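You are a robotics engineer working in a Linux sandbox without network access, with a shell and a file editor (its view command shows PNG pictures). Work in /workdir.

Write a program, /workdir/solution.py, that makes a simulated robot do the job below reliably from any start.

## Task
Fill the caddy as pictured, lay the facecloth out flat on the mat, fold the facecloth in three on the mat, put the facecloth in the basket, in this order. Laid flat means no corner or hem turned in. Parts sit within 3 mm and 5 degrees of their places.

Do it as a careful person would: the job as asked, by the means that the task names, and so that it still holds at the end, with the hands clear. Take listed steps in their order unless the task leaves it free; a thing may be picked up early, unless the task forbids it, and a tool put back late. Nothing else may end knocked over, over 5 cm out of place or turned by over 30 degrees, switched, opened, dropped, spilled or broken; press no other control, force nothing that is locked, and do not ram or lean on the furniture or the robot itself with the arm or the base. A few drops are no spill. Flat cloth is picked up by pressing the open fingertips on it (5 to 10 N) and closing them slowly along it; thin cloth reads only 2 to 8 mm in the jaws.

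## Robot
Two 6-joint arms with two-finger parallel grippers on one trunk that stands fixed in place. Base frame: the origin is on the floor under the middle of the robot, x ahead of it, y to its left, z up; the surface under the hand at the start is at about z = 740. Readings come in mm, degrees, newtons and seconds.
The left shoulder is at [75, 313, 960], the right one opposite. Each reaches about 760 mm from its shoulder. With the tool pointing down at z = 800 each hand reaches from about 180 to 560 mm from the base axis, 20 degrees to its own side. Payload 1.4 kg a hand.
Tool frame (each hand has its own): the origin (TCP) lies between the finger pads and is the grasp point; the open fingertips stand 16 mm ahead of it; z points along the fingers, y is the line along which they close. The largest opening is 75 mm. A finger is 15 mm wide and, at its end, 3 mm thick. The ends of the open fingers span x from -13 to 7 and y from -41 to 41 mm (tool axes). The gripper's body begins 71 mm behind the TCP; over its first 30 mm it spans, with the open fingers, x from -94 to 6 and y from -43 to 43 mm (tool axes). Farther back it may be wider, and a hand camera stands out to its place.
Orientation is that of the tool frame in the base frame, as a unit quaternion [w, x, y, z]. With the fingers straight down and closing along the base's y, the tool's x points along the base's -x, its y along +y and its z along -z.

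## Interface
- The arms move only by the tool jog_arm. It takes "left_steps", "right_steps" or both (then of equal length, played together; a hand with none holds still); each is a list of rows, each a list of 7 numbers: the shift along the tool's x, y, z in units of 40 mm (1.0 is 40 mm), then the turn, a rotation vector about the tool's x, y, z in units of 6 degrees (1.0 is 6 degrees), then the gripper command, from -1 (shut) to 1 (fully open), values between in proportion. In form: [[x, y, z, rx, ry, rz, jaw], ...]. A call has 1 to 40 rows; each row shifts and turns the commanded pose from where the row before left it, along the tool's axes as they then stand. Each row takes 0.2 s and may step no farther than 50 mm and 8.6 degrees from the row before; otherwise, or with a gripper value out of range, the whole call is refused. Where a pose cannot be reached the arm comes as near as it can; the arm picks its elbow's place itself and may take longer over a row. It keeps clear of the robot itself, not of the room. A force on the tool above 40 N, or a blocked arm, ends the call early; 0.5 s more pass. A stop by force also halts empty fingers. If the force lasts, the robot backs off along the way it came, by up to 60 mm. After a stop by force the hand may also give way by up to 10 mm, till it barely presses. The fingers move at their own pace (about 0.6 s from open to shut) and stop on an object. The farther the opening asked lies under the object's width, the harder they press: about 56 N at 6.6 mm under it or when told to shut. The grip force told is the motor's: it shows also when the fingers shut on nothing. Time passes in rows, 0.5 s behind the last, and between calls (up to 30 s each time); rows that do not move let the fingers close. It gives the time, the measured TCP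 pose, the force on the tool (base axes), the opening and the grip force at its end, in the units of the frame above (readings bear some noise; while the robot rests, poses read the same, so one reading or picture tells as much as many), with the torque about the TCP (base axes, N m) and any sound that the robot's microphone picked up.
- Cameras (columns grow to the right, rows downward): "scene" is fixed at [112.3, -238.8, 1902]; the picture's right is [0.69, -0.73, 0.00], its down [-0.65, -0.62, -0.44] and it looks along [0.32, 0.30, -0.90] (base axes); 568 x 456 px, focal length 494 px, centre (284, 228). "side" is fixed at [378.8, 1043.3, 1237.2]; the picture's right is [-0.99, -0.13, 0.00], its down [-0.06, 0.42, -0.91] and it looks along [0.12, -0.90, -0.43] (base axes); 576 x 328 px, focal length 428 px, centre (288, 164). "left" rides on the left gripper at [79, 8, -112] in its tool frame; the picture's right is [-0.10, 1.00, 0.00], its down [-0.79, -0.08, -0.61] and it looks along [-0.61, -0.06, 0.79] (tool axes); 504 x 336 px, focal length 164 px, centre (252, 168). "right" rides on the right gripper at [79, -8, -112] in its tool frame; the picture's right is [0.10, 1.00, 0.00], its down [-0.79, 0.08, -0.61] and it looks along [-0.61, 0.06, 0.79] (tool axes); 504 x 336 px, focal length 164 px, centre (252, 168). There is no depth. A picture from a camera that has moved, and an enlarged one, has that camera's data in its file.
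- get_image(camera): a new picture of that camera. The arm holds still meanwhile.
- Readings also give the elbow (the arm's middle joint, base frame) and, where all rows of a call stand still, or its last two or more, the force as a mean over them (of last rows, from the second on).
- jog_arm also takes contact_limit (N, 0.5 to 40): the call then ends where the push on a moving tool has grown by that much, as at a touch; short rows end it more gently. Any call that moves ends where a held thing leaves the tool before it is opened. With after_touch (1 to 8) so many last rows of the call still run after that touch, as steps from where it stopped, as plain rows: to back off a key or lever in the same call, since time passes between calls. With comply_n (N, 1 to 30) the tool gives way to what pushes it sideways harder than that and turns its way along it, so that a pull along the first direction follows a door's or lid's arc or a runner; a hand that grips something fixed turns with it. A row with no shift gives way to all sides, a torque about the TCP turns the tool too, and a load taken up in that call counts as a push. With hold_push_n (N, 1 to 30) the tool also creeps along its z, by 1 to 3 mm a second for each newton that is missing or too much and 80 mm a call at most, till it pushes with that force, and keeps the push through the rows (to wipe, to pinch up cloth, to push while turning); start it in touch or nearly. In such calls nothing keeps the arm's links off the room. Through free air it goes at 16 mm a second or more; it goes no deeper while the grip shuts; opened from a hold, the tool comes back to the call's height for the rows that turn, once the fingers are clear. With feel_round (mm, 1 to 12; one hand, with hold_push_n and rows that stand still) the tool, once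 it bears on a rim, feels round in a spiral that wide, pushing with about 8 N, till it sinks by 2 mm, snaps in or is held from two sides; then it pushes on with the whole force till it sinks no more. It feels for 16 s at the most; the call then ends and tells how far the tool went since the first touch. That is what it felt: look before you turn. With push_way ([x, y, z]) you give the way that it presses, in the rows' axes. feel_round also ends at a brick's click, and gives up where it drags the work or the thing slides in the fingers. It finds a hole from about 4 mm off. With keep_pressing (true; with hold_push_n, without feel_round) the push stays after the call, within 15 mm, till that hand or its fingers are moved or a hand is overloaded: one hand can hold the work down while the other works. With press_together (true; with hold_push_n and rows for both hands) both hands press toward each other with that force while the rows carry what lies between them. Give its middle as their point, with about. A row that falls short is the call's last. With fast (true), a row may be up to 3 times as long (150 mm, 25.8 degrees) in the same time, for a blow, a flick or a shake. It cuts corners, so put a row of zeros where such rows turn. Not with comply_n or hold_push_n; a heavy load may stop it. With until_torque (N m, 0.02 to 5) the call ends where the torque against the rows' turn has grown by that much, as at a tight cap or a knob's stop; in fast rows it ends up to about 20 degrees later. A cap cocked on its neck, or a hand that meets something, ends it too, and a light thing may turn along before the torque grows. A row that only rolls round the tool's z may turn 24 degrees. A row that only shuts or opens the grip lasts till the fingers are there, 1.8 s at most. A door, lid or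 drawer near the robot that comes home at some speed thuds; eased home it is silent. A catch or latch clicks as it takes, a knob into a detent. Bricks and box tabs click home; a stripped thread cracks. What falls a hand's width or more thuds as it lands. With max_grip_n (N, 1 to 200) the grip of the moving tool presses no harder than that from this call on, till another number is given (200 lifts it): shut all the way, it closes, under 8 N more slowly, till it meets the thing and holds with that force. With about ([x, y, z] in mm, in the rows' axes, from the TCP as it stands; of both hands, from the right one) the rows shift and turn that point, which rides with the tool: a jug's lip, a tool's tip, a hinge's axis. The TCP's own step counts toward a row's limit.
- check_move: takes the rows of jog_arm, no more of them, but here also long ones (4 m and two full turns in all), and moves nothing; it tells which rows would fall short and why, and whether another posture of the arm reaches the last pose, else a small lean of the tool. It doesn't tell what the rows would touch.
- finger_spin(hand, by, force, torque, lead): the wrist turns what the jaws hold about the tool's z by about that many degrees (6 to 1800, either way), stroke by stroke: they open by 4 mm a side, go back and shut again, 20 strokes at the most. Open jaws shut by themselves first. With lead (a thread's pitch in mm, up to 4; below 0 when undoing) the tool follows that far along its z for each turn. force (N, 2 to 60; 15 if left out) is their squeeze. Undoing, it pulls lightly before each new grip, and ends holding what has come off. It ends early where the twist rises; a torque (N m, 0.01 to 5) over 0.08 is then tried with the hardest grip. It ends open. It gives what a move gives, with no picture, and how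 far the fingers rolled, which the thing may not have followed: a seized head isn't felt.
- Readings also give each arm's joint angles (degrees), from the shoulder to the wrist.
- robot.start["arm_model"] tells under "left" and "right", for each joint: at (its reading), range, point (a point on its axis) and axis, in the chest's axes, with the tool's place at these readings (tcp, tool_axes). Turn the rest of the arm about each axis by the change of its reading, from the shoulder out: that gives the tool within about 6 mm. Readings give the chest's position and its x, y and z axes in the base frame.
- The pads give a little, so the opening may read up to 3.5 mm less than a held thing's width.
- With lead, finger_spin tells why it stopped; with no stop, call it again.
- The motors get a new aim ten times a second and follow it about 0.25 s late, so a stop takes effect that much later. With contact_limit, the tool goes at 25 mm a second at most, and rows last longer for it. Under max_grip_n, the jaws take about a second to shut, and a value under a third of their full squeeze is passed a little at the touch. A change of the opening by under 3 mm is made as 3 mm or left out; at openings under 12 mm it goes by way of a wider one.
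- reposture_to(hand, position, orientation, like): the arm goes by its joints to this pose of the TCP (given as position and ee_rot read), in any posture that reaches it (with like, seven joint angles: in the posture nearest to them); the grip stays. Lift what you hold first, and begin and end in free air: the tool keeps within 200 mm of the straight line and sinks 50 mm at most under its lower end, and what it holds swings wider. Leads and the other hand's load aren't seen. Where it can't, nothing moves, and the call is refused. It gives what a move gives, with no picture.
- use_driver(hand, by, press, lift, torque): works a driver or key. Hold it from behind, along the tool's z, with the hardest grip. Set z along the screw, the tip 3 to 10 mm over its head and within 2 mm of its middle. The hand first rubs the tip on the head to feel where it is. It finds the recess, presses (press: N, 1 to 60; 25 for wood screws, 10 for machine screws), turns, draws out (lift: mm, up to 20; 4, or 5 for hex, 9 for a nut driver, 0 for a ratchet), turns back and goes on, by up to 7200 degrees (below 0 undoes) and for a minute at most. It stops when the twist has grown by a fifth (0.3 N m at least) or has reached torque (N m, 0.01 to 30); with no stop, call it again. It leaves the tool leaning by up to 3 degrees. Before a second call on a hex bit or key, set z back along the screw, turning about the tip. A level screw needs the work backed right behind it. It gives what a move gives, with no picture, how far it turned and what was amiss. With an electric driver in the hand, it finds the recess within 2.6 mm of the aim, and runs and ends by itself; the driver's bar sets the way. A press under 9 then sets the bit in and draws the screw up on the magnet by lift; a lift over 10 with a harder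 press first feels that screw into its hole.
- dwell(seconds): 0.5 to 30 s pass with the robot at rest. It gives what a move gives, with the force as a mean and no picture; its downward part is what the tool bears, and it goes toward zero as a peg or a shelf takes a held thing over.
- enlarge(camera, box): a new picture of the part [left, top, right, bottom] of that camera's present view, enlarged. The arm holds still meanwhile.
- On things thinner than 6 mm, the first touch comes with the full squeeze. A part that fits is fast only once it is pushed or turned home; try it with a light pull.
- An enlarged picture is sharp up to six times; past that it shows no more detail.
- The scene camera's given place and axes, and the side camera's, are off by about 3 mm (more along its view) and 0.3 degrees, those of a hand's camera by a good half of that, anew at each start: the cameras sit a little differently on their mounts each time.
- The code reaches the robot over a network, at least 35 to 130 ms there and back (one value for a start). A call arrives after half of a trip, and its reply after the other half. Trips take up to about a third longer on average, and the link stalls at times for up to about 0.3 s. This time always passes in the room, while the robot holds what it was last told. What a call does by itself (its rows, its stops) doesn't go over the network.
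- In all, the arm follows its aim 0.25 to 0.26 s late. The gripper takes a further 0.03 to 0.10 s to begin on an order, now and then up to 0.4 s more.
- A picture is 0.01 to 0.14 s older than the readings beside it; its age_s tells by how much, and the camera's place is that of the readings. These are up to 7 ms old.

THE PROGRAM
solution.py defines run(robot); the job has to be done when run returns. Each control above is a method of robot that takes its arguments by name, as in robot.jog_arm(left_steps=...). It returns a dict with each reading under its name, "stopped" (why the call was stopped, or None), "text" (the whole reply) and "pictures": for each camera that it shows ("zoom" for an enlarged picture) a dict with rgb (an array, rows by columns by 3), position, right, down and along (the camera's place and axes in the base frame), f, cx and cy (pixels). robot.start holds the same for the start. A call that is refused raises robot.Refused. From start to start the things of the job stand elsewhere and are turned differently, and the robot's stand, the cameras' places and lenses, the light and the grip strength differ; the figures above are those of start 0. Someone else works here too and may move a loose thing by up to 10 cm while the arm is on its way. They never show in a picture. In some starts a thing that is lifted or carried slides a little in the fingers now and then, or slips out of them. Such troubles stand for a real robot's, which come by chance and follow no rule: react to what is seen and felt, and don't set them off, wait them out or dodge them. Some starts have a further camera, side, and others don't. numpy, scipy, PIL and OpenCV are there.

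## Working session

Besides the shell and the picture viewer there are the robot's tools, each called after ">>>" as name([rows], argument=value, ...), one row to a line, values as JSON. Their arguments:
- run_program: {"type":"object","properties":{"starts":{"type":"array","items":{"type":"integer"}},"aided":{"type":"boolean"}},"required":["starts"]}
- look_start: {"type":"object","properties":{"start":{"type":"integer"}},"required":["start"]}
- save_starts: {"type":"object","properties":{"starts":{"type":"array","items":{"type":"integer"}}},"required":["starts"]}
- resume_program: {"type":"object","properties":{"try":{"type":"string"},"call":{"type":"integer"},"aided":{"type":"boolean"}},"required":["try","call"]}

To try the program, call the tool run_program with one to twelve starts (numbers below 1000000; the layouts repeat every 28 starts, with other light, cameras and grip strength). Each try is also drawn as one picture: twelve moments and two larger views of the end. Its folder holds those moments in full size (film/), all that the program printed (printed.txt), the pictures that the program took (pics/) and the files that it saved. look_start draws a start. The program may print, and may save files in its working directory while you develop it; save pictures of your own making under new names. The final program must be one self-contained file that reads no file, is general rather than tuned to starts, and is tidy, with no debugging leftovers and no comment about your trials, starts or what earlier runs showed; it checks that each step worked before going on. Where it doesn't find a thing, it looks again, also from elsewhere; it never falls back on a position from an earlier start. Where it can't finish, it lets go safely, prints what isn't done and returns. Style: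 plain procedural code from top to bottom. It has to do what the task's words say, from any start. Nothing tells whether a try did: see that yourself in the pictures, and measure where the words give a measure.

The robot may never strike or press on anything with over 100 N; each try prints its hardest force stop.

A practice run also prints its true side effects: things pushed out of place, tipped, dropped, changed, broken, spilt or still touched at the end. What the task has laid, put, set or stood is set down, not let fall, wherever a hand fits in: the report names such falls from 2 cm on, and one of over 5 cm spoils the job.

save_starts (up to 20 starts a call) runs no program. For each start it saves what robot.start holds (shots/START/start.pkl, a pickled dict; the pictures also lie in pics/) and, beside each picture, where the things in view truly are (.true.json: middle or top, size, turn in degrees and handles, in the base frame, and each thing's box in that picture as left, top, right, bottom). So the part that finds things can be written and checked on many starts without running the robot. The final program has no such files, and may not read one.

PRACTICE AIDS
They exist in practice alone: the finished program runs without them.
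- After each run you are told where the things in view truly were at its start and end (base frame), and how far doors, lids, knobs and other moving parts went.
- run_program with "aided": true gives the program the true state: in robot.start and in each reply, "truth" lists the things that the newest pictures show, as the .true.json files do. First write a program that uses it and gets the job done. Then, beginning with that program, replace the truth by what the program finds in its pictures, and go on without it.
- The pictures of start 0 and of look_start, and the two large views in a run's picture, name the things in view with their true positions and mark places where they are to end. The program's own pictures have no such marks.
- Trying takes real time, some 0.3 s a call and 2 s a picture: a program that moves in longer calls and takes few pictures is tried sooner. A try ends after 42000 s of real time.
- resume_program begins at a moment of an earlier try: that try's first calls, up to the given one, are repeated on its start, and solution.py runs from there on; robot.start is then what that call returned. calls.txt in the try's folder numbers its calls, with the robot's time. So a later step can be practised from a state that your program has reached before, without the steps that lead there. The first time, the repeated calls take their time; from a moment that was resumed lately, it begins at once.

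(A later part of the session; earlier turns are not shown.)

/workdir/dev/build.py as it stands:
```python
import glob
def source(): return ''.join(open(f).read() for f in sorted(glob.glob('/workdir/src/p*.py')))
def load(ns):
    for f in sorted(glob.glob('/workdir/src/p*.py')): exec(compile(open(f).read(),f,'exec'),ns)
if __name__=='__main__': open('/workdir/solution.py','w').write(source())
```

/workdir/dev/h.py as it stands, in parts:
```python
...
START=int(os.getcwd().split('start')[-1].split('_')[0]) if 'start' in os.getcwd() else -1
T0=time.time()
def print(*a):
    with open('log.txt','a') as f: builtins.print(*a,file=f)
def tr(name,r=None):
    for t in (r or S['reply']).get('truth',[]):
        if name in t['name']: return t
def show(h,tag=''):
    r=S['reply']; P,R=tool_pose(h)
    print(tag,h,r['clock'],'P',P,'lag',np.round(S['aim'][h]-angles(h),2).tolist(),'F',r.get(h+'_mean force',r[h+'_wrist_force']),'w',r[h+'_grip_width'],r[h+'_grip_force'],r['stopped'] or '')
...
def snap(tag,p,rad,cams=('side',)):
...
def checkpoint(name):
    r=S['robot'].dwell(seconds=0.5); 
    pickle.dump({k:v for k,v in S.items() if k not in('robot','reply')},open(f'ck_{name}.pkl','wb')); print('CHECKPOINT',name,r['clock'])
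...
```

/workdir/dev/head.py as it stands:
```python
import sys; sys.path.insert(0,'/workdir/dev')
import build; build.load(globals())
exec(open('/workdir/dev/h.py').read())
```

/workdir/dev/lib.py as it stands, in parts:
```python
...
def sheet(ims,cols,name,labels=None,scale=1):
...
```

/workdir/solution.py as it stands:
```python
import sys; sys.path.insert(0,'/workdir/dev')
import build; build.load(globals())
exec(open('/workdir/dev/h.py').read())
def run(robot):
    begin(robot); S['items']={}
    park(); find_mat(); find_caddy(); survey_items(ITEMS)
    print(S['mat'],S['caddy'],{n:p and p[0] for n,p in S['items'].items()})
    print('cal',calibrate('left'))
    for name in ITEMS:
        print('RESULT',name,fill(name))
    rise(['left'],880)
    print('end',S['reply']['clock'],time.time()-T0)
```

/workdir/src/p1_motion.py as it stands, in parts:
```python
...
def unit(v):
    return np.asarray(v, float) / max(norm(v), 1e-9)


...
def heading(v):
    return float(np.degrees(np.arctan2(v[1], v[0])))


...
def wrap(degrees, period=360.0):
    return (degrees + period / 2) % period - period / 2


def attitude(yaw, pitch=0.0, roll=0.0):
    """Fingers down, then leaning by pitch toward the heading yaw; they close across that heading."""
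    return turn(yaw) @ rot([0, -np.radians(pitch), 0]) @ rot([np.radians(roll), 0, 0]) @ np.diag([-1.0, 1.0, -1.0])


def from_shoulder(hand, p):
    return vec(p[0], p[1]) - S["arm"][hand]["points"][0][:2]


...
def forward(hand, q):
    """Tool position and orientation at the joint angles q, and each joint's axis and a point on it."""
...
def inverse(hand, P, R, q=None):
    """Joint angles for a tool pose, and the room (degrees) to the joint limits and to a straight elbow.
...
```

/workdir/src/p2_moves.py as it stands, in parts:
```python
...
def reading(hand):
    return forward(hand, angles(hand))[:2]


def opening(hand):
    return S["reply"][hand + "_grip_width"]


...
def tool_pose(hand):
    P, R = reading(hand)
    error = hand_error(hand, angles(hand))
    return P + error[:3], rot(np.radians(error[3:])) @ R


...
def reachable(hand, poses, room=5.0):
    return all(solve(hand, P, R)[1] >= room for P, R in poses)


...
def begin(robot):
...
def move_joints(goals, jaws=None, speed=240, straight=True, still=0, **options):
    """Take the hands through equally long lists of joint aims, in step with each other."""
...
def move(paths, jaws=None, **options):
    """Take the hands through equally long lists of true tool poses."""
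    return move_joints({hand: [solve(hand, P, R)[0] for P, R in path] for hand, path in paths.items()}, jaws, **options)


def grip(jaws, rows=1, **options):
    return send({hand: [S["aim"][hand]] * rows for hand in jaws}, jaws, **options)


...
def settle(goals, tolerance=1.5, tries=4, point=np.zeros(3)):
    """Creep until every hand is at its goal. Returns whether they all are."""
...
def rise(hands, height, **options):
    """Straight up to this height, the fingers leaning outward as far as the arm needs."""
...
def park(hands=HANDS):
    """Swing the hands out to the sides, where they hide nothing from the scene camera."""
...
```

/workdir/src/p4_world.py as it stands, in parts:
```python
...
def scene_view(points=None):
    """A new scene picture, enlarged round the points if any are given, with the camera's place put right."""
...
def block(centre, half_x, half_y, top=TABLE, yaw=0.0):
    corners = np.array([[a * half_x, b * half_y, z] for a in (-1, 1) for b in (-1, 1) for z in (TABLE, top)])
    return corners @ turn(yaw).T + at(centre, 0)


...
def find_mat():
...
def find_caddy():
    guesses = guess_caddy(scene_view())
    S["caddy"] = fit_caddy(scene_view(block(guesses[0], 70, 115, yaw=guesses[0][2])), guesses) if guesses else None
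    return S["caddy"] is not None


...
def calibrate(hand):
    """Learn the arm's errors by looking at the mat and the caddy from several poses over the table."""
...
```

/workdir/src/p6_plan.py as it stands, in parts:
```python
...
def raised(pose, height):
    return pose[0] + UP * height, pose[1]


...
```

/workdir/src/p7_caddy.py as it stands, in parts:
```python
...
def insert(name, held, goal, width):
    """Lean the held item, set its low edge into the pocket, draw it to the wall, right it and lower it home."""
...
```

View /workdir/v/a.png

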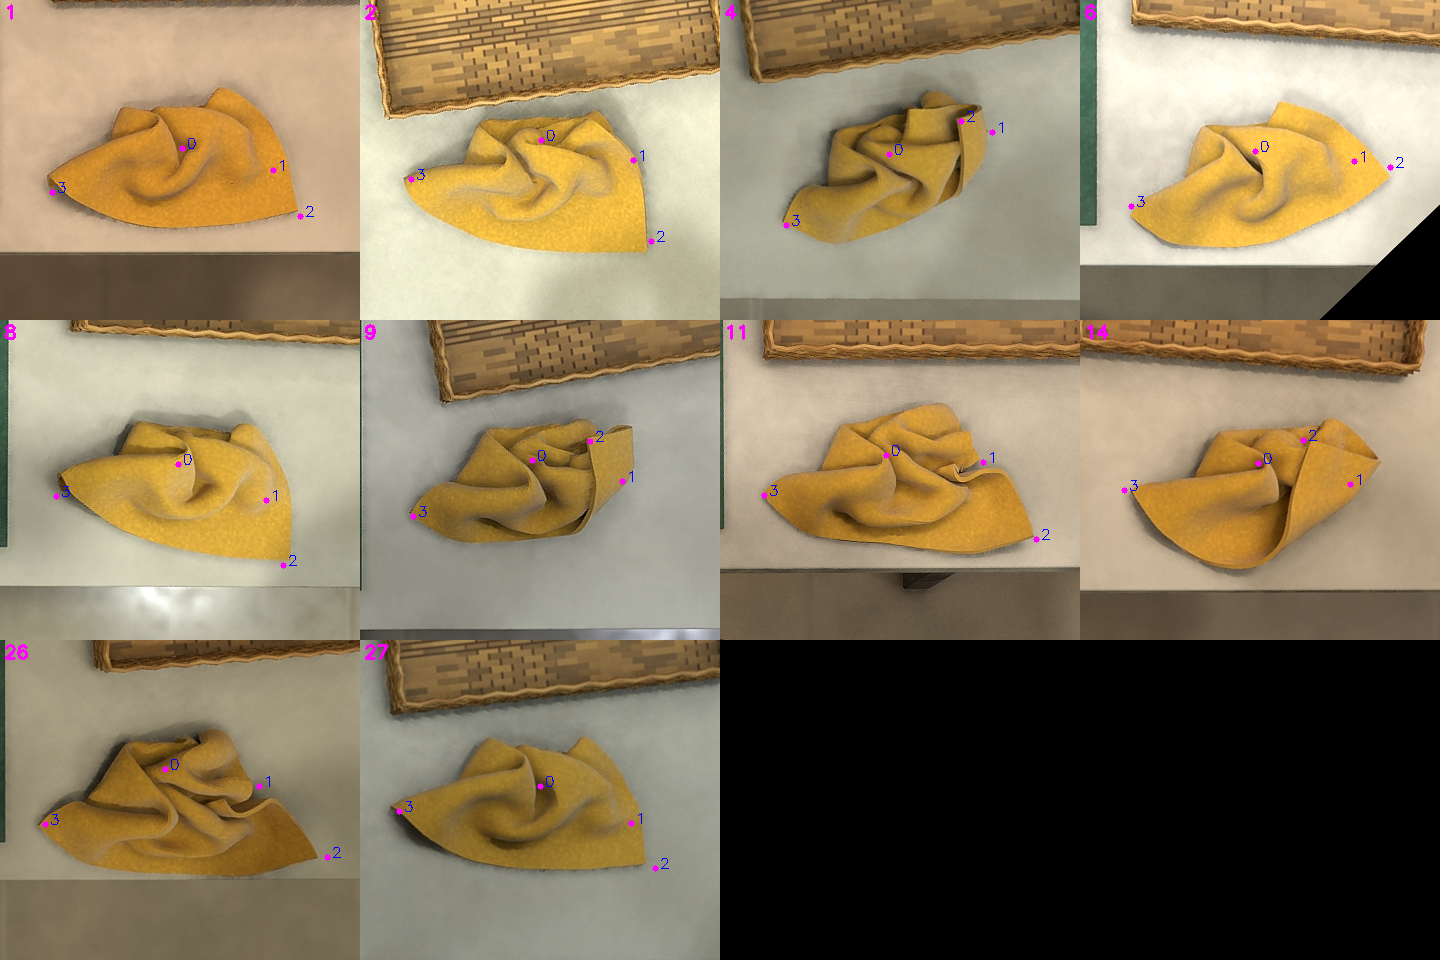

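```bash
cd /workdir; cat runs/006_start3/solution.py; grep -h -E "^(drag|start)" runs/006_*/log.txt; python3 - <<'E'
import sys; sys.path.insert(0,'dev')
from lib import *
fs=sorted(glob.glob('runs/006_*/s02*.png'))
sheet([np.array(Image.open(f).convert('RGB')) for f in fs],3,'v/a.png',[f.split('/')[1] for f in fs],0.8)
E
```

```text
import sys; sys.path.insert(0,'/workdir/dev')
from base0 import *
def run(robot):
    t0=time.time()
    init(robot); h='right'
    t=tr('facecloth'); m=np.array(tr('mat')['top'])
    park()
    snap('start',t['centre'],220,('scene',))
    unpark(('right',))
    A=np.array(t['own_corners'][3]); c=np.array(t['centre']); d=(c-A)[:2]; d/=np.linalg.norm(d)
    p=A[:2]+d*20
    R=ori(np.degrees(np.arctan2(d[1],d[0]))+90,15)
    go({h:([*p,860],R,0)})
    pinch(h,p,R,741)
    go({h:([*p,800],R,-1)},step=15); show(h)
    go({h:([m[0]+40,m[1]+130,800],ori(20,30),-1)},step=20); show(h)
    go({h:([m[0]+40,m[1]+140,765],ori(20,30),-1)},step=20); show(h)
    go({h:([m[0]+40,m[1]+140,765],ori(20,30),0)},still=3); show(h)
    park(('right',))
    snap('drag',m+[0,-50,0],280,('scene',))
    print('wall',time.time()-t0)
start [[407.0, -306.0, 743.0], [367.0, -394.0, 743.0], [280.0, -412.0, 746.0], [397.0, -166.0, 743.0]] 0.37 803.0
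drag [[446.0, -122.0, 744.0], [417.0, -191.0, 743.0], [296.0, -84.0, 749.0], [417.0, 16.0, 748.0]] 0.41 790.0
start [[425.0, -275.0, 743.0], [418.0, -372.0, 744.0], [336.0, -417.0, 769.0], [385.0, -153.0, 743.0]] 0.32 802.0
drag [[429.0, -116.0, 747.0], [483.0, -267.0, 745.0], [305.0, -325.0, 641.0], [289.0, -134.0, 645.0]] 0.48 789.0
start [[387.0, -430.0, 743.0], [365.0, -522.0, 744.0], [399.0, -446.0, 801.0], [360.0, -295.0, 743.0]] 0.27 806.0
drag [[420.0, -142.0, 747.0], [436.0, -218.0, 747.0], [293.0, -73.0, 748.0], [506.0, 115.0, 747.0]] 0.54 786.0
start [[390.0, -401.0, 743.0], [404.0, -504.0, 744.0], [407.0, -536.0, 743.0], [311.0, -289.0, 743.0]] 0.29 802.0
drag [[411.0, -127.0, 747.0], [411.0, -192.0, 747.0], [338.0, -90.0, 748.0], [518.0, 124.0, 747.0]] 0.44 793.0
start [[361.0, -352.0, 742.0], [385.0, -454.0, 747.0], [410.0, -402.0, 797.0], [290.0, -248.0, 743.0]] 0.23 806.0
drag [[385.0, -61.0, 747.0], [393.0, -132.0, 747.0], [299.0, -50.0, 748.0], [452.0, 190.0, 744.0]] 0.45 793.0
start [[464.0, -417.0, 743.0], [445.0, -509.0, 751.0], [392.0, -446.0, 788.0], [420.0, -292.0, 743.0]] 0.25 800.0
drag [[494.0, -193.0, 747.0], [527.0, -282.0, 743.0], [406.0, -171.0, 749.0], [447.0, -39.0, 749.0]] 0.37 805.0
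```

View /workdir/v/a.png

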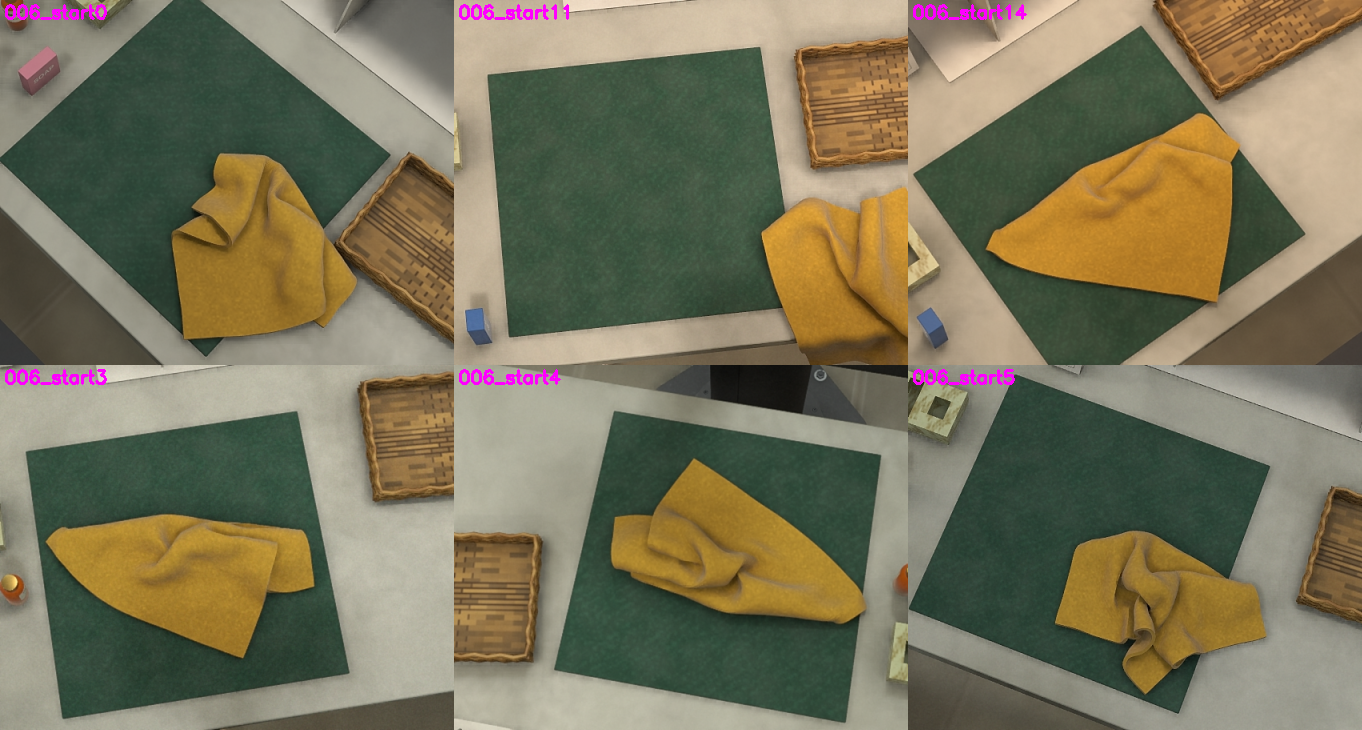

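```bash
cd /workdir; for s in 0 11 3; do cut -c1-210 runs/006_start$s/log.txt; done; cat runs/006_start11/calls.txt | cut -c1-200 | tail -12
```

```text
start [[407.0, -306.0, 743.0], [367.0, -394.0, 743.0], [280.0, -412.0, 746.0], [397.0, -166.0, 743.0]] 0.37 803.0
above right 11.9 P [ 391.8 -182.7  800.9] err [3.4 2.7 5.2] [ 0.8 -0.8  0.2] F [1.2, -0.1, 1.6] w 41.0 0.0 
near right 12.7 P [ 390.9 -183.5  769.4] err [2.5 1.9 3.7] [ 0.7 -0.4  0.2] F [-1.2, -1.8, 2.2] w 41.0 0.0 
pressed right 14.8 P [ 391.8 -182.9  759.9] err [ 3.4  2.5 -5.8] [ 0.7 -0.6  0.1] F [-1.7, -0.9, 8.5] w 40.0 0.2 
chest axes: [[1.0, 0.0, 0.0001], [0.0, 1.0, -0.0001], [-0.0001, 0.0001, 1.0]]
shut right 22.6 P [ 393.2 -187.1  760. ] err [ 4.8 -1.7 -5.7] [-0.8 -1.  -0.2] F [-1.9, -1.2, 10.0] w 5.6 12.7 
chest axes: [[1.0, 0.0, 0.0002], [0.0, 1.0, 0.0], [-0.0002, 0.0, 1.0]]
 right 23.9 P [ 389.  -187.8  791.1] err [-6.4 -1.9 -8.9] [-0.9  0.4 -0. ] F [-1.0, -0.8, -0.7] w 5.3 10.3 
 right 27.9 P [488.1 120.5 809.6] err [-21.9 -69.5   9.6] [ 1.6  1.7 -5.6] F [-3.1, -4.1, 1.5] w 5.2 9.7 
 right 28.9 P [481.  119.5 778.3] err [-29.  -80.5  13.3] [-0.4  3.1 -5.3] F [-3.3, -4.0, 3.1] w 5.3 10.1 
 right 30.4 P [481.4 121.1 771.8] err [-28.6 -78.9   6.8] [-0.3  3.  -5.2] F [-0.1, -1.9, 3.5] w 37.4 1.0 
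drag [[446.0, -122.0, 744.0], [417.0, -191.0, 743.0], [296.0, -84.0, 749.0], [417.0, 16.0, 748.0]] 0.41 790.0
wall 355.6998188495636
start [[425.0, -275.0, 743.0], [418.0, -372.0, 744.0], [336.0, -417.0, 769.0], [385.0, -153.0, 743.0]] 0.32 802.0
above right 12.8 P [ 383.  -172.2  800.4] err [2.9 1.4 4.7] [ 0.7 -0.5  0.1] F [1.9, 0.5, 1.0] w 41.0 0.1 
near right 13.6 P [ 381.6 -172.3  769.5] err [1.5 1.3 3.8] [ 0.6 -0.3  0.1] F [0.4, -0.4, 1.5] w 41.0 0.0 
pressed right 15.8 P [ 384.4 -171.3  755.8] err [ 4.3  2.3 -9.9] [ 0.7 -0.8  0.1] F [-1.4, -0.5, 8.5] w 41.0 0.0 
chest axes: [[1.0, 0.0, 0.0001], [0.0, 1.0, 0.0], [-0.0001, 0.0, 1.0]]
shut right 24.3 P [ 389.5 -172.6  755.2] err [  9.4   1.  -10.5] [ 0.  -1.9 -0.1] F [-2.0, -1.8, 10.6] w 3.1 11.3 
chest axes: [[1.0, 0.0, 0.0002], [0.0, 1.0, 0.0], [-0.0002, 0.0, 1.0]]
 right 25.7 P [ 374.7 -177.8  791.1] err [-12.4  -4.9  -8.9] [-0.8  0.6 -0.1] F [0.5, -0.6, -2.0] w 3.1 9.9 
 right 29.5 P [500.6  84.7 793.1] err [ -59.4 -105.3   -6.9] [-1.8  5.2 -4. ] F [-1.0, -1.1, -0.6] w 3.1 9.7 
 right 30.7 P [508.7 103.  785.9] err [-51.3 -97.   20.9] [ 1.1  2.4 -3.7] F [-1.2, -0.7, 3.7] w 3.1 9.7 
 right 32.3 P [499.4  94.5 754.4] err [ -60.6 -105.5  -10.6] [-1.5  4.8 -3.7] F [1.5, 1.2, -1.0] w 37.1 0.1 
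drag [[429.0, -116.0, 747.0], [483.0, -267.0, 745.0], [305.0, -325.0, 641.0], [289.0, -134.0, 645.0]] 0.48 789.0
wall 391.0527889728546
start [[390.0, -401.0, 743.0], [404.0, -504.0, 744.0], [407.0, -536.0, 743.0], [311.0, -289.0, 743.0]] 0.29 802.0
above right 12.1 P [ 319.4 -311.2  800.8] err [ 3.7 -1.5  5.1] [-0.7 -0.5 -0.2] F [0.2, 0.9, 2.8] w 41.0 0.1 
near right 12.8 P [ 318.3 -310.3  770.3] err [ 2.6 -0.6  4.6] [-0.7 -0.2 -0.1] F [0.5, 0.3, 2.1] w 41.0 0.0 
pressed right 15.0 P [ 319.  -310.6  759. ] err [ 3.3 -0.9 -6.7] [-0.7 -0.3 -0.1] F [-1.9, -0.4, 10.8] w 40.0 0.1 
chest axes: [[1.0, 0.0, 0.0001], [0.0, 1.0, -0.0001], [-0.0001, 0.0001, 1.0]]
shut right 23.5 P [ 321.2 -309.1  757.9] err [ 5.5  0.6 -7.8] [-0.3 -0.8  0.1] F [-1.1, 1.2, 10.6] w 5.8 10.4 
chest axes: [[1.0, 0.0, 0.0002], [0.0, 1.0, -0.0001], [-0.0002, 0.0001, 1.0]]
 right 24.9 P [ 313.2 -307.8  800. ] err [-8.5 -1.9  0. ] [-0.3  0.8  0. ] F [-1.0, -0.8, -3.3] w 5.4 8.7 
 right 29.8 P [505.5  88.3 810.8] err [-4.5 -1.7 10.8] [ 0.2 -0.   0.6] F [-8.0, -8.2, -0.4] w 5.4 8.3 
 right 30.8 P [503.4  96.7 774.1] err [-6.6 -3.3  9.1] [-0.1  0.8  0.4] F [-3.2, -4.0, 1.6] w 5.4 7.9 
 right 32.4 P [504.1  97.3 774.6] err [-5.9 -2.7  9.6] [0.1 0.7 0.4] F [-4.0, -3.9, 1.9] w 37.4 0.0 
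drag [[411.0, -127.0, 747.0], [411.0, -192.0, 747.0], [338.0, -90.0, 748.0], [518.0, 124.0, 747.0]] 0.44 793.0
wall 354.0908246040344
10 13.6 s jog_arm
11 15.8 s jog_arm
12 24.3 s jog_arm
13 25.7 s jog_arm
14 29.5 s jog_arm
15 30.7 s jog_arm
16 32.3 s jog_arm
17 33.1 s jog_arm
18 37.2 s jog_arm
19 39.0 s jog_arm
20 40.6 s jog_arm
21 40.7 s enlarge
```

View /workdir/runs/006_start11/film.png

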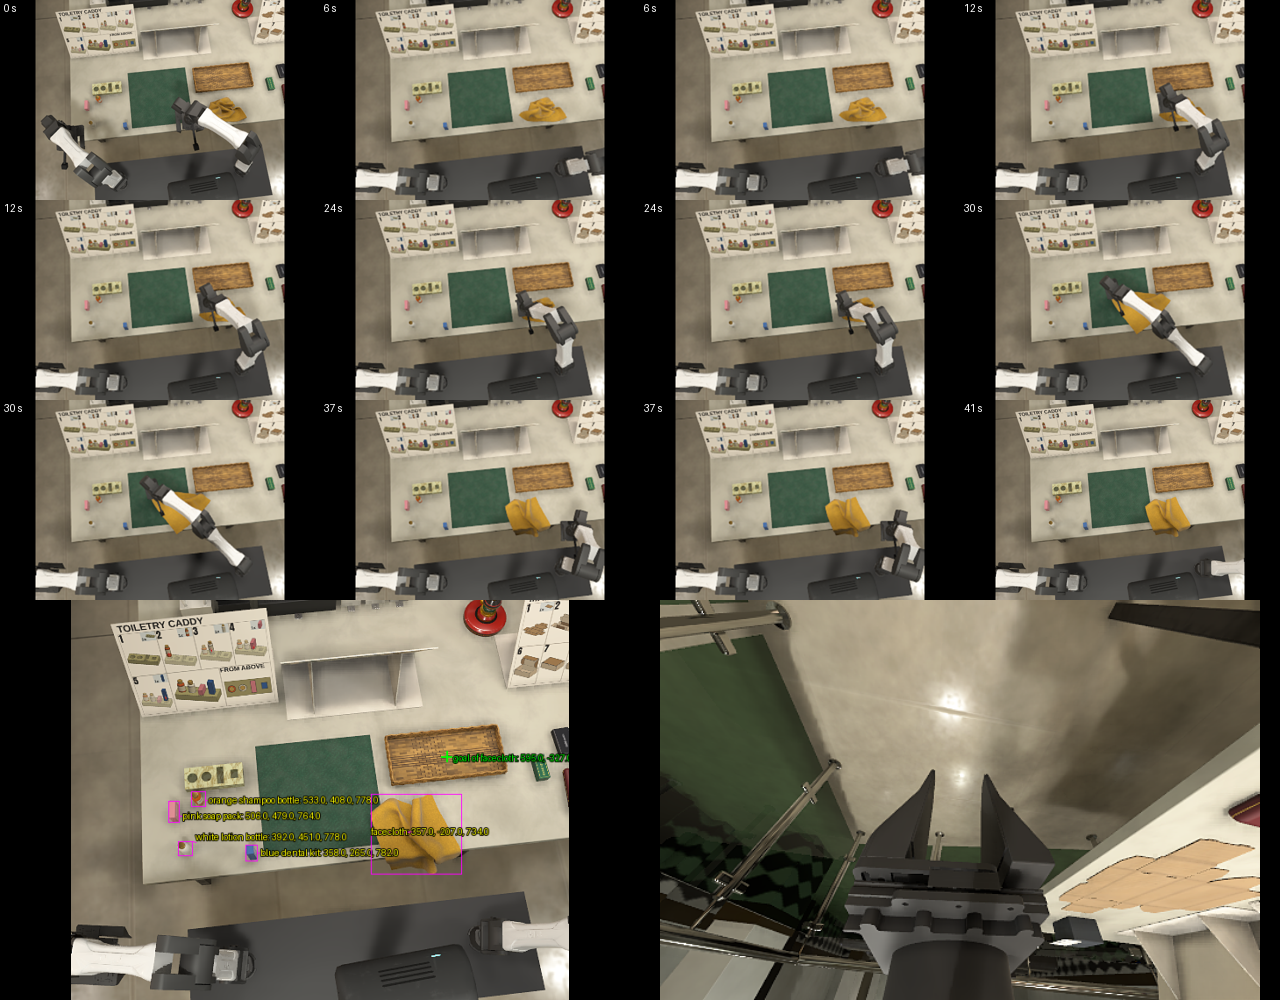

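```bash
cd /workdir; cat dev/t_stiff.py; python3 dev/t_stiff.py 2>&1 | tail -20; grep -h -E "^(step|at grasp|gripped)" runs/012_start19/log.txt | head -12 | cut -c1-200
```

```text
import sys; sys.path.insert(0,'/workdir/dev')
from lib import *
import build; build.load(globals())
np.set_printoptions(precision=2,suppress=True,linewidth=200)
O=pickle.load(open('dev/calfit.pkl','rb'))
for s in list(O)[:6]:
    S['arm']={h:load_arm(load(s),h) for h in HANDS}
    E=[];T=[]
    for o in O[s]:
        h=o['h']; r=o['e']['r']; q=np.array(r[h+'_joint angles'])[JOINTS]
        qc,_=inverse(h,*o['e']['cmd'],q); P,R,ax,pt=forward(h,q)
        J=np.r_[np.cross(ax,P-pt).T/1000,ax.T]
        E.append(qc-q); T.append(-J.T@np.r_[r[h+'_wrist_force'],r[h+'_wrist_torque']])
    E=np.array(E);T=np.array(T)
    print(s,'Nm/deg',np.array([np.polyfit(E[:,j],T[:,j],1)[0] for j in range(6)]),'corr',np.array([np.corrcoef(E[:,j],T[:,j])[0,1] for j in range(6)]),'T sd',T.std(0))
1 Nm/deg [ 0.49 -0.14  0.11  0.12  0.06  0.13] corr [ 0.39 -0.12  0.08  0.09  0.32  0.51] T sd [0.27 0.78 1.4  1.17 0.1  0.1 ]
2 Nm/deg [ 0.11 -0.34  1.32 -0.73 -0.01  0.15] corr [ 0.09 -0.25  0.65 -0.48 -0.06  0.41] T sd [0.28 0.94 1.55 1.11 0.1  0.14]
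4 Nm/deg [ 0.55 -0.23  1.2  -0.74 -0.01  0.07] corr [ 0.25 -0.15  0.7  -0.46 -0.04  0.28] T sd [0.34 0.87 1.4  1.03 0.12 0.12]
6 Nm/deg [ 0.69 -0.1   0.7  -0.34 -0.02  0.23] corr [ 0.41 -0.1   0.46 -0.27 -0.07  0.64] T sd [0.4  0.83 1.48 1.08 0.14 0.15]
8 Nm/deg [ 0.26 -0.06  1.56 -0.44  0.02  0.16] corr [ 0.24 -0.06  0.71 -0.28  0.1   0.48] T sd [0.26 0.87 1.59 1.18 0.11 0.13]
9 Nm/deg [ 0.6  -0.25  0.86 -0.66 -0.02  0.22] corr [ 0.39 -0.27  0.57 -0.45 -0.1   0.58] T sd [0.33 0.86 1.48 1.16 0.11 0.16]
at grasp left 27.2 P [455.6 346.4 787. ] lag [0.19, 0.57, 0.32, -0.57, 0.56, 0.2] F [0.8, 0.4, 1.5] w 44.1 0.1 
gripped left 28.8 P [456.1 346.9 787.2] lag [0.18, 0.57, 0.34, -0.47, 0.36, 0.2] F [-1.23, 0.1, 1.74] w 27.0 21.8 
step (2.5, 2, 4) [1.3 0.7 2.8] [-0.4, -0.3, 1.7]
step (-1, -1, 5) [ 2.4 -0.9  1.7] [4.5, 0.9, 0.6]
step (-5, -4, 7) [2.8 0.2 1.7] [5.2, 0.5, 1.7]
step (-2, -2, 13, 0.6) [4.4 0.5 4.4] [-1.1, -1.1, -0.1]
step (3, 4, 9, 0.8) [ 5.4 -1.3  5.4] [3.5, -0.5, 0.3]
step (-4, 4, 9, 0.8) [6.3 0.8 7.6] [7.9, 1.1, -0.7]
step (0, 0, 17, 0.2) [ 4.5 -0.9 12.7] [-6.8, -1.3, 0.2]
step (0, 0, 27, 0.0) [ 4.8  1.  22. ] [1.3, 0.1, 0.4]
at grasp left 57.4 P [575.  353.4 788.8] lag [0.22, 0.82, 0.32, -0.7, 0.35, 0.35] F [1.2, 0.1, 1.7] w 44.1 0.1 
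gripped left 59.2 P [575.2 353.4 786.8] lag [0.2, 0.62, 0.12, -0.2, 0.26, 0.25] F [-1.78, 0.08, 1.2] w 27.0 21.1 
```

```bash
cd /workdir
cat > src/p8_cloth.py <<'E'


# ---------------------------------------------------------------- handling cloth

CLOTH = 280.0               # side of the facecloth
PINCH = 40.0                # opening of the fingers before a pinch
SIDE_INSET, HEM_INSET = 27.0, 16.0      # where a corner is pinched


def fingertip_pose(p, yaw, pitch):
    """The tool pose whose lowest fingertip edges are at p."""
    R = attitude(yaw, pitch)
    return p - R @ vec(np.clip(pitch - 3, -13, 7), 0, 16), R


def fingertips(hand):
    P, R = tool_pose(hand)
    return P + R @ TIP


def reach_for(wishes, least=0, most=42, lifts=(0,), room=3.0):
    """Poses, all equally pitched and as steep as may be, that put the fingertips at (point, yaw) for each hand, or None."""
    for pitch in range(least, most + 1, 3):
        poses = {}
        for hand, (p, yaw) in wishes.items():
            swivel = wrap(yaw - heading(from_shoulder(hand, p)))
            for keep in (1.0,) if pitch < 18 and abs(swivel) < 95 else (1.0, 0.7, 0.4, 0.0):
                pose = fingertip_pose(p, yaw - (1 - keep) * swivel, pitch)
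                if reachable(hand, [raised(pose, lift) for lift in lifts], room):
                    poses[hand] = pose
                    break
        if len(poses) == len(wishes):
            return poses
    return None


def resync(hand):
    """Give the arm an absolute aim, since a call that presses shifts it by an amount that is not told."""
    P, R = forward(hand, S["aim"][hand])[:2]
    like = np.array(S["reply"][hand + "_joint angles"])
    S["reply"] = S["robot"].reposture_to(hand=hand, position=P.tolist(), like=like.tolist(),
                                         orientation=np.roll(Rotation.from_matrix(R).as_quat(), 1).tolist())


def approach(poses, jaws):
    """Bring the hands over everything on the table to 55 mm above these poses."""
    rise(poses, 860)
    move({hand: [raised(pose, 55)] if tool_pose(hand)[0][0] > 250 else [raised(pose, 55)] for hand, pose in poses.items()}, jaws, straight=False)


def pinch(poses, width=PINCH):
    """Press the open fingertips on the cloth and close them slowly. Returns the hands that then hold cloth."""
    move({hand: [raised(pose, 14)] for hand, pose in poses.items()}, {hand: width for hand in poses}, speed=120)
    settle({hand: raised(pose, 8) for hand, pose in poses.items()}, 3, 1)
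    for hand in poses: show(hand, "over")
    down = (next(iter(poses.values()))[1].T @ -UP).tolist()
    grip({hand: width for hand in poses}, 6, hold_push_n=PUSH, push_way=down)
    for hand in poses: show(hand, "pressed")
    if not S.get("told"): print(S["reply"]["text"]); S["told"] = 1
    for jaw in CLOSING:
        grip({hand: jaw * width for hand in poses}, 1 if jaw else 2, max_grip_n=40)
    for hand in poses:
        show(hand, "shut")
        P, R = forward(hand, S["aim"][hand])[:2]
        S["aim"][hand] = inverse(hand, at(P, reading(hand)[0][2] - 12), R, S["aim"][hand])[0]
    return [hand for hand in poses if opening(hand) > 1.5]


def lead_cloth(way, speed=200, least=0, most=42):
    """Take the fingertips through a list of {hand: (point, yaw)}. Returns whether all of it was within reach."""
    poses = [reach_for(wishes, least, most, room=1.0) for wishes in way]
    if any(pose is None for pose in poses):
        print("UNREACHABLE", way, [p is None for p in poses])
        return False
    return move({hand: [pose[hand] for pose in poses] for hand in way[0]}, speed=speed) is None


def release(hands, shifts=None, width=PINCH):
    """Open the fingers, moving each hand by its shift meanwhile, and draw them up clear of the cloth."""
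    aims = {hand: forward(hand, S["aim"][hand])[:2] for hand in hands}
    shifts = shifts or {hand: np.zeros(3) for hand in hands}
    for share in (0.5, 1.0):
        move_joints({hand: [inverse(hand, P + share * shifts[hand], R, S["aim"][hand])[0]] for hand, (P, R) in aims.items()},
                    {hand: share * width for hand in hands})
    for hand in hands: show(hand, "opened")
    rise(hands, 850, speed=150)
    for hand in hands:
        show(hand, "before resync")
        resync(hand)
        show(hand, "after resync")
E
cat dev/head.py - > solution.py <<'E'
PUSH=6.0
CLOSING=(0,) if START%2 else (0.6,0.3,0)
def look(tag,off=(0,0),rad=250):
    cam=scene_view(block(S['mat'][:2]+off,rad,rad,TABLE+20)); keep(tag,cam)
    r=S['robot'].dwell(seconds=0.5); S['reply']=r
    t=tr('facecloth',r)
    if t is None: t=tr('facecloth',S['robot'].get_image(camera='scene'))
    print(tag,np.array(t['own_corners']).astype(int).tolist(),t['lies_open'],t['top_z'],r['clock'])
    return np.array(t['own_corners'])+S['shift'],t
def side(tag):
    cams=('side',) if 'side' in S['start']['pictures'] else ('scene',)
    snap(tag,at(S['mat'],850),300,cams)
def run(robot):
    begin(robot); S['items']={}
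    park(); find_mat(); find_caddy()
    S['shift']=at(S['mat'][:2]-tr('mat',robot.start)['top'][:2],0); print('mat',S['mat'])
    for h in HANDS: print('cal',calibrate(h)); park([h])
    m=S['mat'][:2]
    t=tr('facecloth',robot.start); A=np.array(t['own_corners'][3])+S['shift']; d=unit((np.array(t['centre'])-A)[:2])
    p=at(A[:2]+24*d,TABLE+2); yaw=wrap(heading(d)+180,180)
    yaw=yaw if yaw>0 else yaw+180
    poses=reach_for({'right':(p,yaw)},lifts=(0,55)); approach(poses,{'right':PINCH})
    print('held',pinch(poses))
    goal=vec(m[0],min(m[1]+110,-300+np.sqrt(610**2-(m[0]-60)**2)))
    ok=lead_cloth([{'right':(at(p,790),yaw)},{'right':(at(goal-20*unit(goal-p[:2]),790),60)},{'right':(at(goal,750),60)}],speed=150); show('right','dragged')
    release(['right']); park(['right'])
    C,t=look('drag',(0,-40),270)
    A,B=C[3],C[2]; u=unit((A-B)[:2]); n=vec(u[1],-u[0]); yaw=heading(n)
    poses=reach_for({'left':(at(A[:2]-SIDE_INSET*u+HEM_INSET*n,MAT_TOP+2),yaw),'right':(at(B[:2]+SIDE_INSET*u+HEM_INSET*n,MAT_TOP+2),yaw)},lifts=(0,55))
    approach(poses,{h:PINCH for h in HANDS})
    print('held',pinch(poses))
    half=CLOTH/2-SIDE_INSET-PINCH/2+6
    def pair(x,z): return {h:(vec(x,m[1]+SIDE[h]*half,z),0) for h in HANDS}
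    lead_cloth([{h:(at(fingertips(h),810),yaw) for h in HANDS},pair(m[0]-40,900),pair(m[0]+40,1040)],most=80)
    for h in HANDS: show(h,'up')
    side('hang')
    far=min(m[0]+175,735); end=m[0]-10-CLOTH/2+HEM_INSET
    lead_cloth([pair(far,1040)],most=80); grip({h:0 for h in HANDS},3)
    lead_cloth([pair(far-25,1000),pair(far-110,920),pair(far-200,835),pair(far-270,775),pair(end,762),pair(end,742)],speed=170,most=80)
    for h in HANDS: show(h,'laid')
    release(HANDS,{h:vec(0,SIDE[h]*18,0) for h in HANDS}); park()
    C,t=look('flat')
    checkpoint('flat')
    print('end',S['reply']['clock'],time.time()-T0)
E
python3 - <<'E'
import sys; sys.path.insert(0,'/workdir/dev')
from lib import *
import build; build.load(globals())
class R: pass
r=R(); r.start=load(1); begin(r)
for x,z in ((735,1040),(750,1040),(700,1040),(650,1040),(680,746),(660,746),(300,746)):
  for my in (-40,110):
    p=reach_for({h:(vec(x,my+SIDE[h]*100,z),0) for h in HANDS},most=90,room=1)
    print(x,z,my,p and {h:(round(np.degrees(np.arccos(-q[1][2,2]))),round(heading(q[1][:,2]))) for h,q in p.items()})
print([s for s in range(28) if 'side' in load(s)['pictures']])
E
```

```text
735 1040 -40 {'left': (72, -12), 'right': (72, 0)}
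735 1040 110 {'left': (81, 0), 'right': (81, 15)}
750 1040 -40 {'left': (75, -19), 'right': (75, 0)}
750 1040 110 {'left': (84, 0), 'right': (84, 15)}
700 1040 -40 {'left': (66, -6), 'right': (66, 0)}
700 1040 110 {'left': (72, 0), 'right': (72, 16)}
650 1040 -40 {'left': (57, -7), 'right': (57, 0)}
650 1040 110 {'left': (63, 0), 'right': (63, 8)}
680 746 -40 {'left': (42, -13), 'right': (42, 0)}
680 746 110 {'left': (51, 0), 'right': (51, 8)}
660 746 -40 {'left': (39, 0), 'right': (39, 0)}
660 746 110 {'left': (45, 0), 'right': (45, 16)}
300 746 -40 {'left': (0, 0), 'right': (0, 0)}
300 746 110 {'left': (0, 0), 'right': (0, 0)}
[0, 1, 2, 3, 4, 5, 6, 7, 8, 9, 10, 11, 12, 13, 14, 15, 16, 17, 18, 19, 20, 21, 22, 23, 24, 25, 26, 27]
```

>>> run_program(starts=[0,3,4,5,11,14], aided=true)

```text
start 0: the program ran to its end; ended at 100 s after 61 calls; force stops 0; side effects: none; picture: runs/013_start0/film.png
truly, at the start (base frame, mm): orange shampoo bottle middle [450.0, 361.0, 778.0], turned -56.0 degrees; white lotion bottle middle [350.0, 526.0, 778.0], turned -179.0 degrees; pink soap pack middle [414.0, 277.0, 764.0], turned -91.0 degrees; blue dental kit middle [365.0, 333.0, 782.0], turned -75.0 degrees; facecloth middle [386.0, -306.0, 758.0], its own corners [[407.0, -306.0, 743.0], [367.0, -394.0, 743.0], [280.0, -412.0, 746.0], [397.0, -166.0, 743.0]], 37% lying open; mat top [470.0, 60.0, 744.0], turned -90.0 degrees; basket top [580.0, -305.0, 744.0], turned -87.0 degrees; basket middle [580.0, -305.0, 756.0], turned -87.0 degrees; onyx caddy middle [550.0, 360.0, 754.0], turned -90.0 degrees
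truly, at the end (base frame, mm): orange shampoo bottle middle [450.0, 361.0, 778.0], turned -56.0 degrees; white lotion bottle middle [350.0, 526.0, 778.0], turned -179.0 degrees; pink soap pack middle [414.0, 277.0, 764.0], turned -91.0 degrees; blue dental kit middle [365.0, 333.0, 782.0], turned -75.0 degrees; facecloth middle [463.0, 79.0, 751.0], its own corners [[560.0, 212.0, 747.0], [613.0, -38.0, 750.0], [333.0, -68.0, 748.0], [322.0, 198.0, 747.0]], 82% lying open; mat top [470.0, 60.0, 744.0], turned -90.0 degrees; basket top [580.0, -305.0, 744.0], turned -87.0 degrees; spectacle case middle [395.0, -685.0, 753.0], turned -4.0 degrees; perfume middle [475.0, -600.0, 753.0], turned 2.0 degrees; mailer left inner wall middle [422.0, -801.0, 741.0], turned to 0.0 degrees (shut 90.0, open 0.0); mailer left front ear middle [333.0, -879.0, 741.0], turned to -0.0 degrees (shut 90.0, open 0.0)
truly, parts that move: mailer left inner wall turns from 90 (shut) to 0 (open) degrees: 0 at the start, 0 to 0 on the way, 0 at the end; mailer left front ear turns from 90 (shut) to 0 (open) degrees: -0 at the start, -0 to -0 on the way, -0 at the end; mailer left wall top turns from 90 (shut) to 0 (open) degrees: 0 at the start, 0 to 0 on the way, 0 at the end

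start 3: the program ran to its end; ended at 105 s after 57 calls; force stops 0; side effects: none; picture: runs/013_start3/film.png
truly, at the start (base frame, mm): orange shampoo bottle middle [459.0, 168.0, 778.0], turned 37.0 degrees; white lotion bottle middle [309.0, 258.0, 778.0], turned -84.0 degrees; pink soap pack middle [524.0, 387.0, 764.0], turned -178.0 degrees; blue dental kit middle [416.0, 295.0, 782.0], turned -52.0 degrees; facecloth middle [385.0, -406.0, 762.0], its own corners [[390.0, -401.0, 743.0], [404.0, -504.0, 744.0], [407.0, -536.0, 743.0], [311.0, -289.0, 743.0]], 29% lying open; mat top [470.0, -40.0, 744.0], turned -90.0 degrees; basket top [571.0, -462.0, 744.0], turned -94.0 degrees; onyx caddy middle [550.0, 260.0, 754.0], turned -90.0 degrees
truly, at the end (base frame, mm): orange shampoo bottle middle [459.0, 168.0, 778.0], turned 37.0 degrees; white lotion bottle middle [309.0, 258.0, 778.0], turned -84.0 degrees; pink soap pack middle [524.0, 387.0, 764.0], turned -178.0 degrees; blue dental kit middle [416.0, 295.0, 782.0], turned -52.0 degrees; facecloth middle [514.0, -148.0, 757.0], its own corners [[554.0, -231.0, 743.0], [557.0, -92.0, 759.0], [314.0, -128.0, 757.0], [587.0, -59.0, 747.0]], 39% lying open; mat top [470.0, -40.0, 744.0], turned -90.0 degrees; basket top [571.0, -462.0, 744.0], turned -94.0 degrees; spectacle case middle [395.0, -785.0, 753.0], turned -4.0 degrees; perfume middle [475.0, -700.0, 753.0], turned 2.0 degrees

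start 4: the program ran to its end; ended at 100 s after 61 calls; force stops 0; side effects: none; picture: runs/013_start4/film.png
truly, at the start (base frame, mm): orange shampoo bottle middle [414.0, 233.0, 778.0], turned -97.0 degrees; white lotion bottle middle [334.0, 325.0, 778.0], turned 19.0 degrees; pink soap pack middle [267.0, 381.0, 764.0], turned -25.0 degrees; blue dental kit middle [404.0, 354.0, 782.0], turned -105.0 degrees; facecloth middle [358.0, -360.0, 766.0], its own corners [[361.0, -352.0, 742.0], [385.0, -454.0, 747.0], [410.0, -402.0, 797.0], [290.0, -248.0, 743.0]], 23% lying open; mat top [420.0, 10.0, 744.0], turned -90.0 degrees; basket top [538.0, -372.0, 744.0], turned -81.0 degrees; onyx caddy middle [500.0, 310.0, 754.0], turned -90.0 degrees
truly, at the end (base frame, mm): orange shampoo bottle middle [414.0, 233.0, 778.0], turned -97.0 degrees; white lotion bottle middle [334.0, 325.0, 778.0], turned 19.0 degrees; pink soap pack middle [267.0, 381.0, 764.0], turned -25.0 degrees; blue dental kit middle [404.0, 354.0, 782.0], turned -105.0 degrees; facecloth middle [405.0, 15.0, 748.0], its own corners [[522.0, 168.0, 747.0], [552.0, -117.0, 750.0], [272.0, -126.0, 748.0], [271.0, 145.0, 747.0]], 93% lying open; mat top [420.0, 10.0, 744.0], turned -90.0 degrees; basket top [538.0, -372.0, 744.0], turned -81.0 degrees; spectacle case middle [345.0, -735.0, 753.0], turned -4.0 degrees; perfume middle [425.0, -650.0, 753.0], turned 2.0 degrees; mailer left inner wall middle [372.0, -851.0, 741.0], turned to 0.0 degrees (shut 90.0, open 0.0); mailer left front ear middle [283.0, -929.0, 741.0], turned to -0.0 degrees (shut 90.0, open 0.0)
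truly, parts that move: mailer left inner wall turns from 90 (shut) to 0 (open) degrees: 0 at the start, 0 to 0 on the way, 0 at the end; mailer left front ear turns from 90 (shut) to 0 (open) degrees: -0 at the start, -0 to -0 on the way, -0 at the end

start 5: the program ran to its end; ended at 93 s after 57 calls; force stops 0; side effects: none; picture: runs/013_start5/film.png
truly, at the start (base frame, mm): orange shampoo bottle middle [470.0, 282.0, 778.0], turned -132.0 degrees; white lotion bottle middle [427.0, 224.0, 778.0], turned -93.0 degrees; pink soap pack middle [518.0, 357.0, 764.0], turned 146.0 degrees; blue dental kit middle [535.0, 215.0, 782.0], turned -71.0 degrees; facecloth middle [453.0, -413.0, 762.0], its own corners [[464.0, -417.0, 743.0], [445.0, -509.0, 751.0], [392.0, -446.0, 788.0], [420.0, -292.0, 743.0]], 25% lying open; mat top [570.0, -40.0, 744.0], turned -90.0 degrees; basket top [665.0, -469.0, 744.0], turned -87.0 degrees
truly, at the end (base frame, mm): orange shampoo bottle middle [470.0, 282.0, 778.0], turned -132.0 degrees; white lotion bottle middle [427.0, 224.0, 778.0], turned -93.0 degrees; pink soap pack middle [518.0, 357.0, 764.0], turned 146.0 degrees; blue dental kit middle [535.0, 215.0, 782.0], turned -71.0 degrees; facecloth middle [551.0, -153.0, 759.0], its own corners [[484.0, -219.0, 746.0], [504.0, -300.0, 743.0], [459.0, -126.0, 749.0], [659.0, -14.0, 751.0]], 35% lying open; mat top [570.0, -40.0, 744.0], turned -90.0 degrees; basket top [665.0, -469.0, 744.0], turned -87.0 degrees

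start 11: the program ran to its end; ended at 104 s after 57 calls; force stops 0; side effects: none; picture: runs/013_start11/film.png
truly, at the start (base frame, mm): orange shampoo bottle middle [533.0, 408.0, 778.0], turned 8.0 degrees; white lotion bottle middle [392.0, 451.0, 778.0], turned 127.0 degrees; pink soap pack middle [506.0, 479.0, 764.0], turned 87.0 degrees; blue dental kit middle [358.0, 265.0, 782.0], turned -89.0 degrees; facecloth middle [399.0, -287.0, 760.0], its own corners [[425.0, -275.0, 743.0], [418.0, -372.0, 744.0], [336.0, -417.0, 769.0], [385.0, -153.0, 743.0]], 32% lying open; mat top [520.0, 60.0, 744.0], turned -90.0 degrees; basket top [595.0, -327.0, 744.0], turned -90.0 degrees; onyx caddy middle [600.0, 360.0, 754.0], turned -90.0 degrees
truly, at the end (base frame, mm): orange shampoo bottle middle [533.0, 408.0, 778.0], turned 8.0 degrees; white lotion bottle middle [392.0, 451.0, 778.0], turned 127.0 degrees; pink soap pack middle [506.0, 479.0, 764.0], turned 87.0 degrees; blue dental kit middle [358.0, 265.0, 782.0], turned -89.0 degrees; facecloth middle [497.0, 64.0, 748.0], its own corners [[614.0, 221.0, 750.0], [641.0, -63.0, 749.0], [358.0, -75.0, 747.0], [360.0, 190.0, 747.0]], 92% lying open; mat top [520.0, 60.0, 744.0], turned -90.0 degrees; basket top [595.0, -327.0, 744.0], turned -90.0 degrees; spectacle case middle [445.0, -685.0, 753.0], turned -4.0 degrees; perfume middle [525.0, -600.0, 753.0], turned 2.0 degrees
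truly, parts that move: mailer left front ear turns from 90 (shut) to 0 (open) degrees: -0 at the start, -0 to -0 on the way, -0 at the end

start 14: the program ran to its end; ended at 102 s after 61 calls; force stops 0; side effects: none; picture: runs/013_start14/film.png
truly, at the start (base frame, mm): orange shampoo bottle middle [356.0, 324.0, 778.0], turned -154.0 degrees; white lotion bottle middle [462.0, 382.0, 778.0], turned -120.0 degrees; pink soap pack middle [320.0, 178.0, 764.0], turned -6.0 degrees; blue dental kit middle [454.0, 224.0, 782.0], turned -89.0 degrees; facecloth middle [369.0, -428.0, 762.0], its own corners [[387.0, -430.0, 743.0], [365.0, -522.0, 744.0], [399.0, -446.0, 801.0], [360.0, -295.0, 743.0]], 27% lying open; mat top [470.0, -40.0, 744.0], turned -90.0 degrees; basket top [564.0, -407.0, 744.0], turned -95.0 degrees; onyx caddy middle [550.0, 260.0, 754.0], turned -90.0 degrees
truly, at the end (base frame, mm): orange shampoo bottle middle [356.0, 324.0, 778.0], turned -154.0 degrees; white lotion bottle middle [462.0, 382.0, 778.0], turned -120.0 degrees; pink soap pack middle [320.0, 178.0, 764.0], turned -6.0 degrees; blue dental kit middle [454.0, 224.0, 782.0], turned -89.0 degrees; facecloth middle [440.0, -28.0, 749.0], its own corners [[537.0, 133.0, 747.0], [602.0, -145.0, 750.0], [321.0, -175.0, 748.0], [294.0, 91.0, 747.0]], 92% lying open; mat top [470.0, -40.0, 744.0], turned -90.0 degrees; basket top [564.0, -407.0, 744.0], turned -95.0 degrees; spectacle case middle [395.0, -785.0, 753.0], turned -4.0 degrees; perfume middle [475.0, -700.0, 753.0], turned 2.0 degrees
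```

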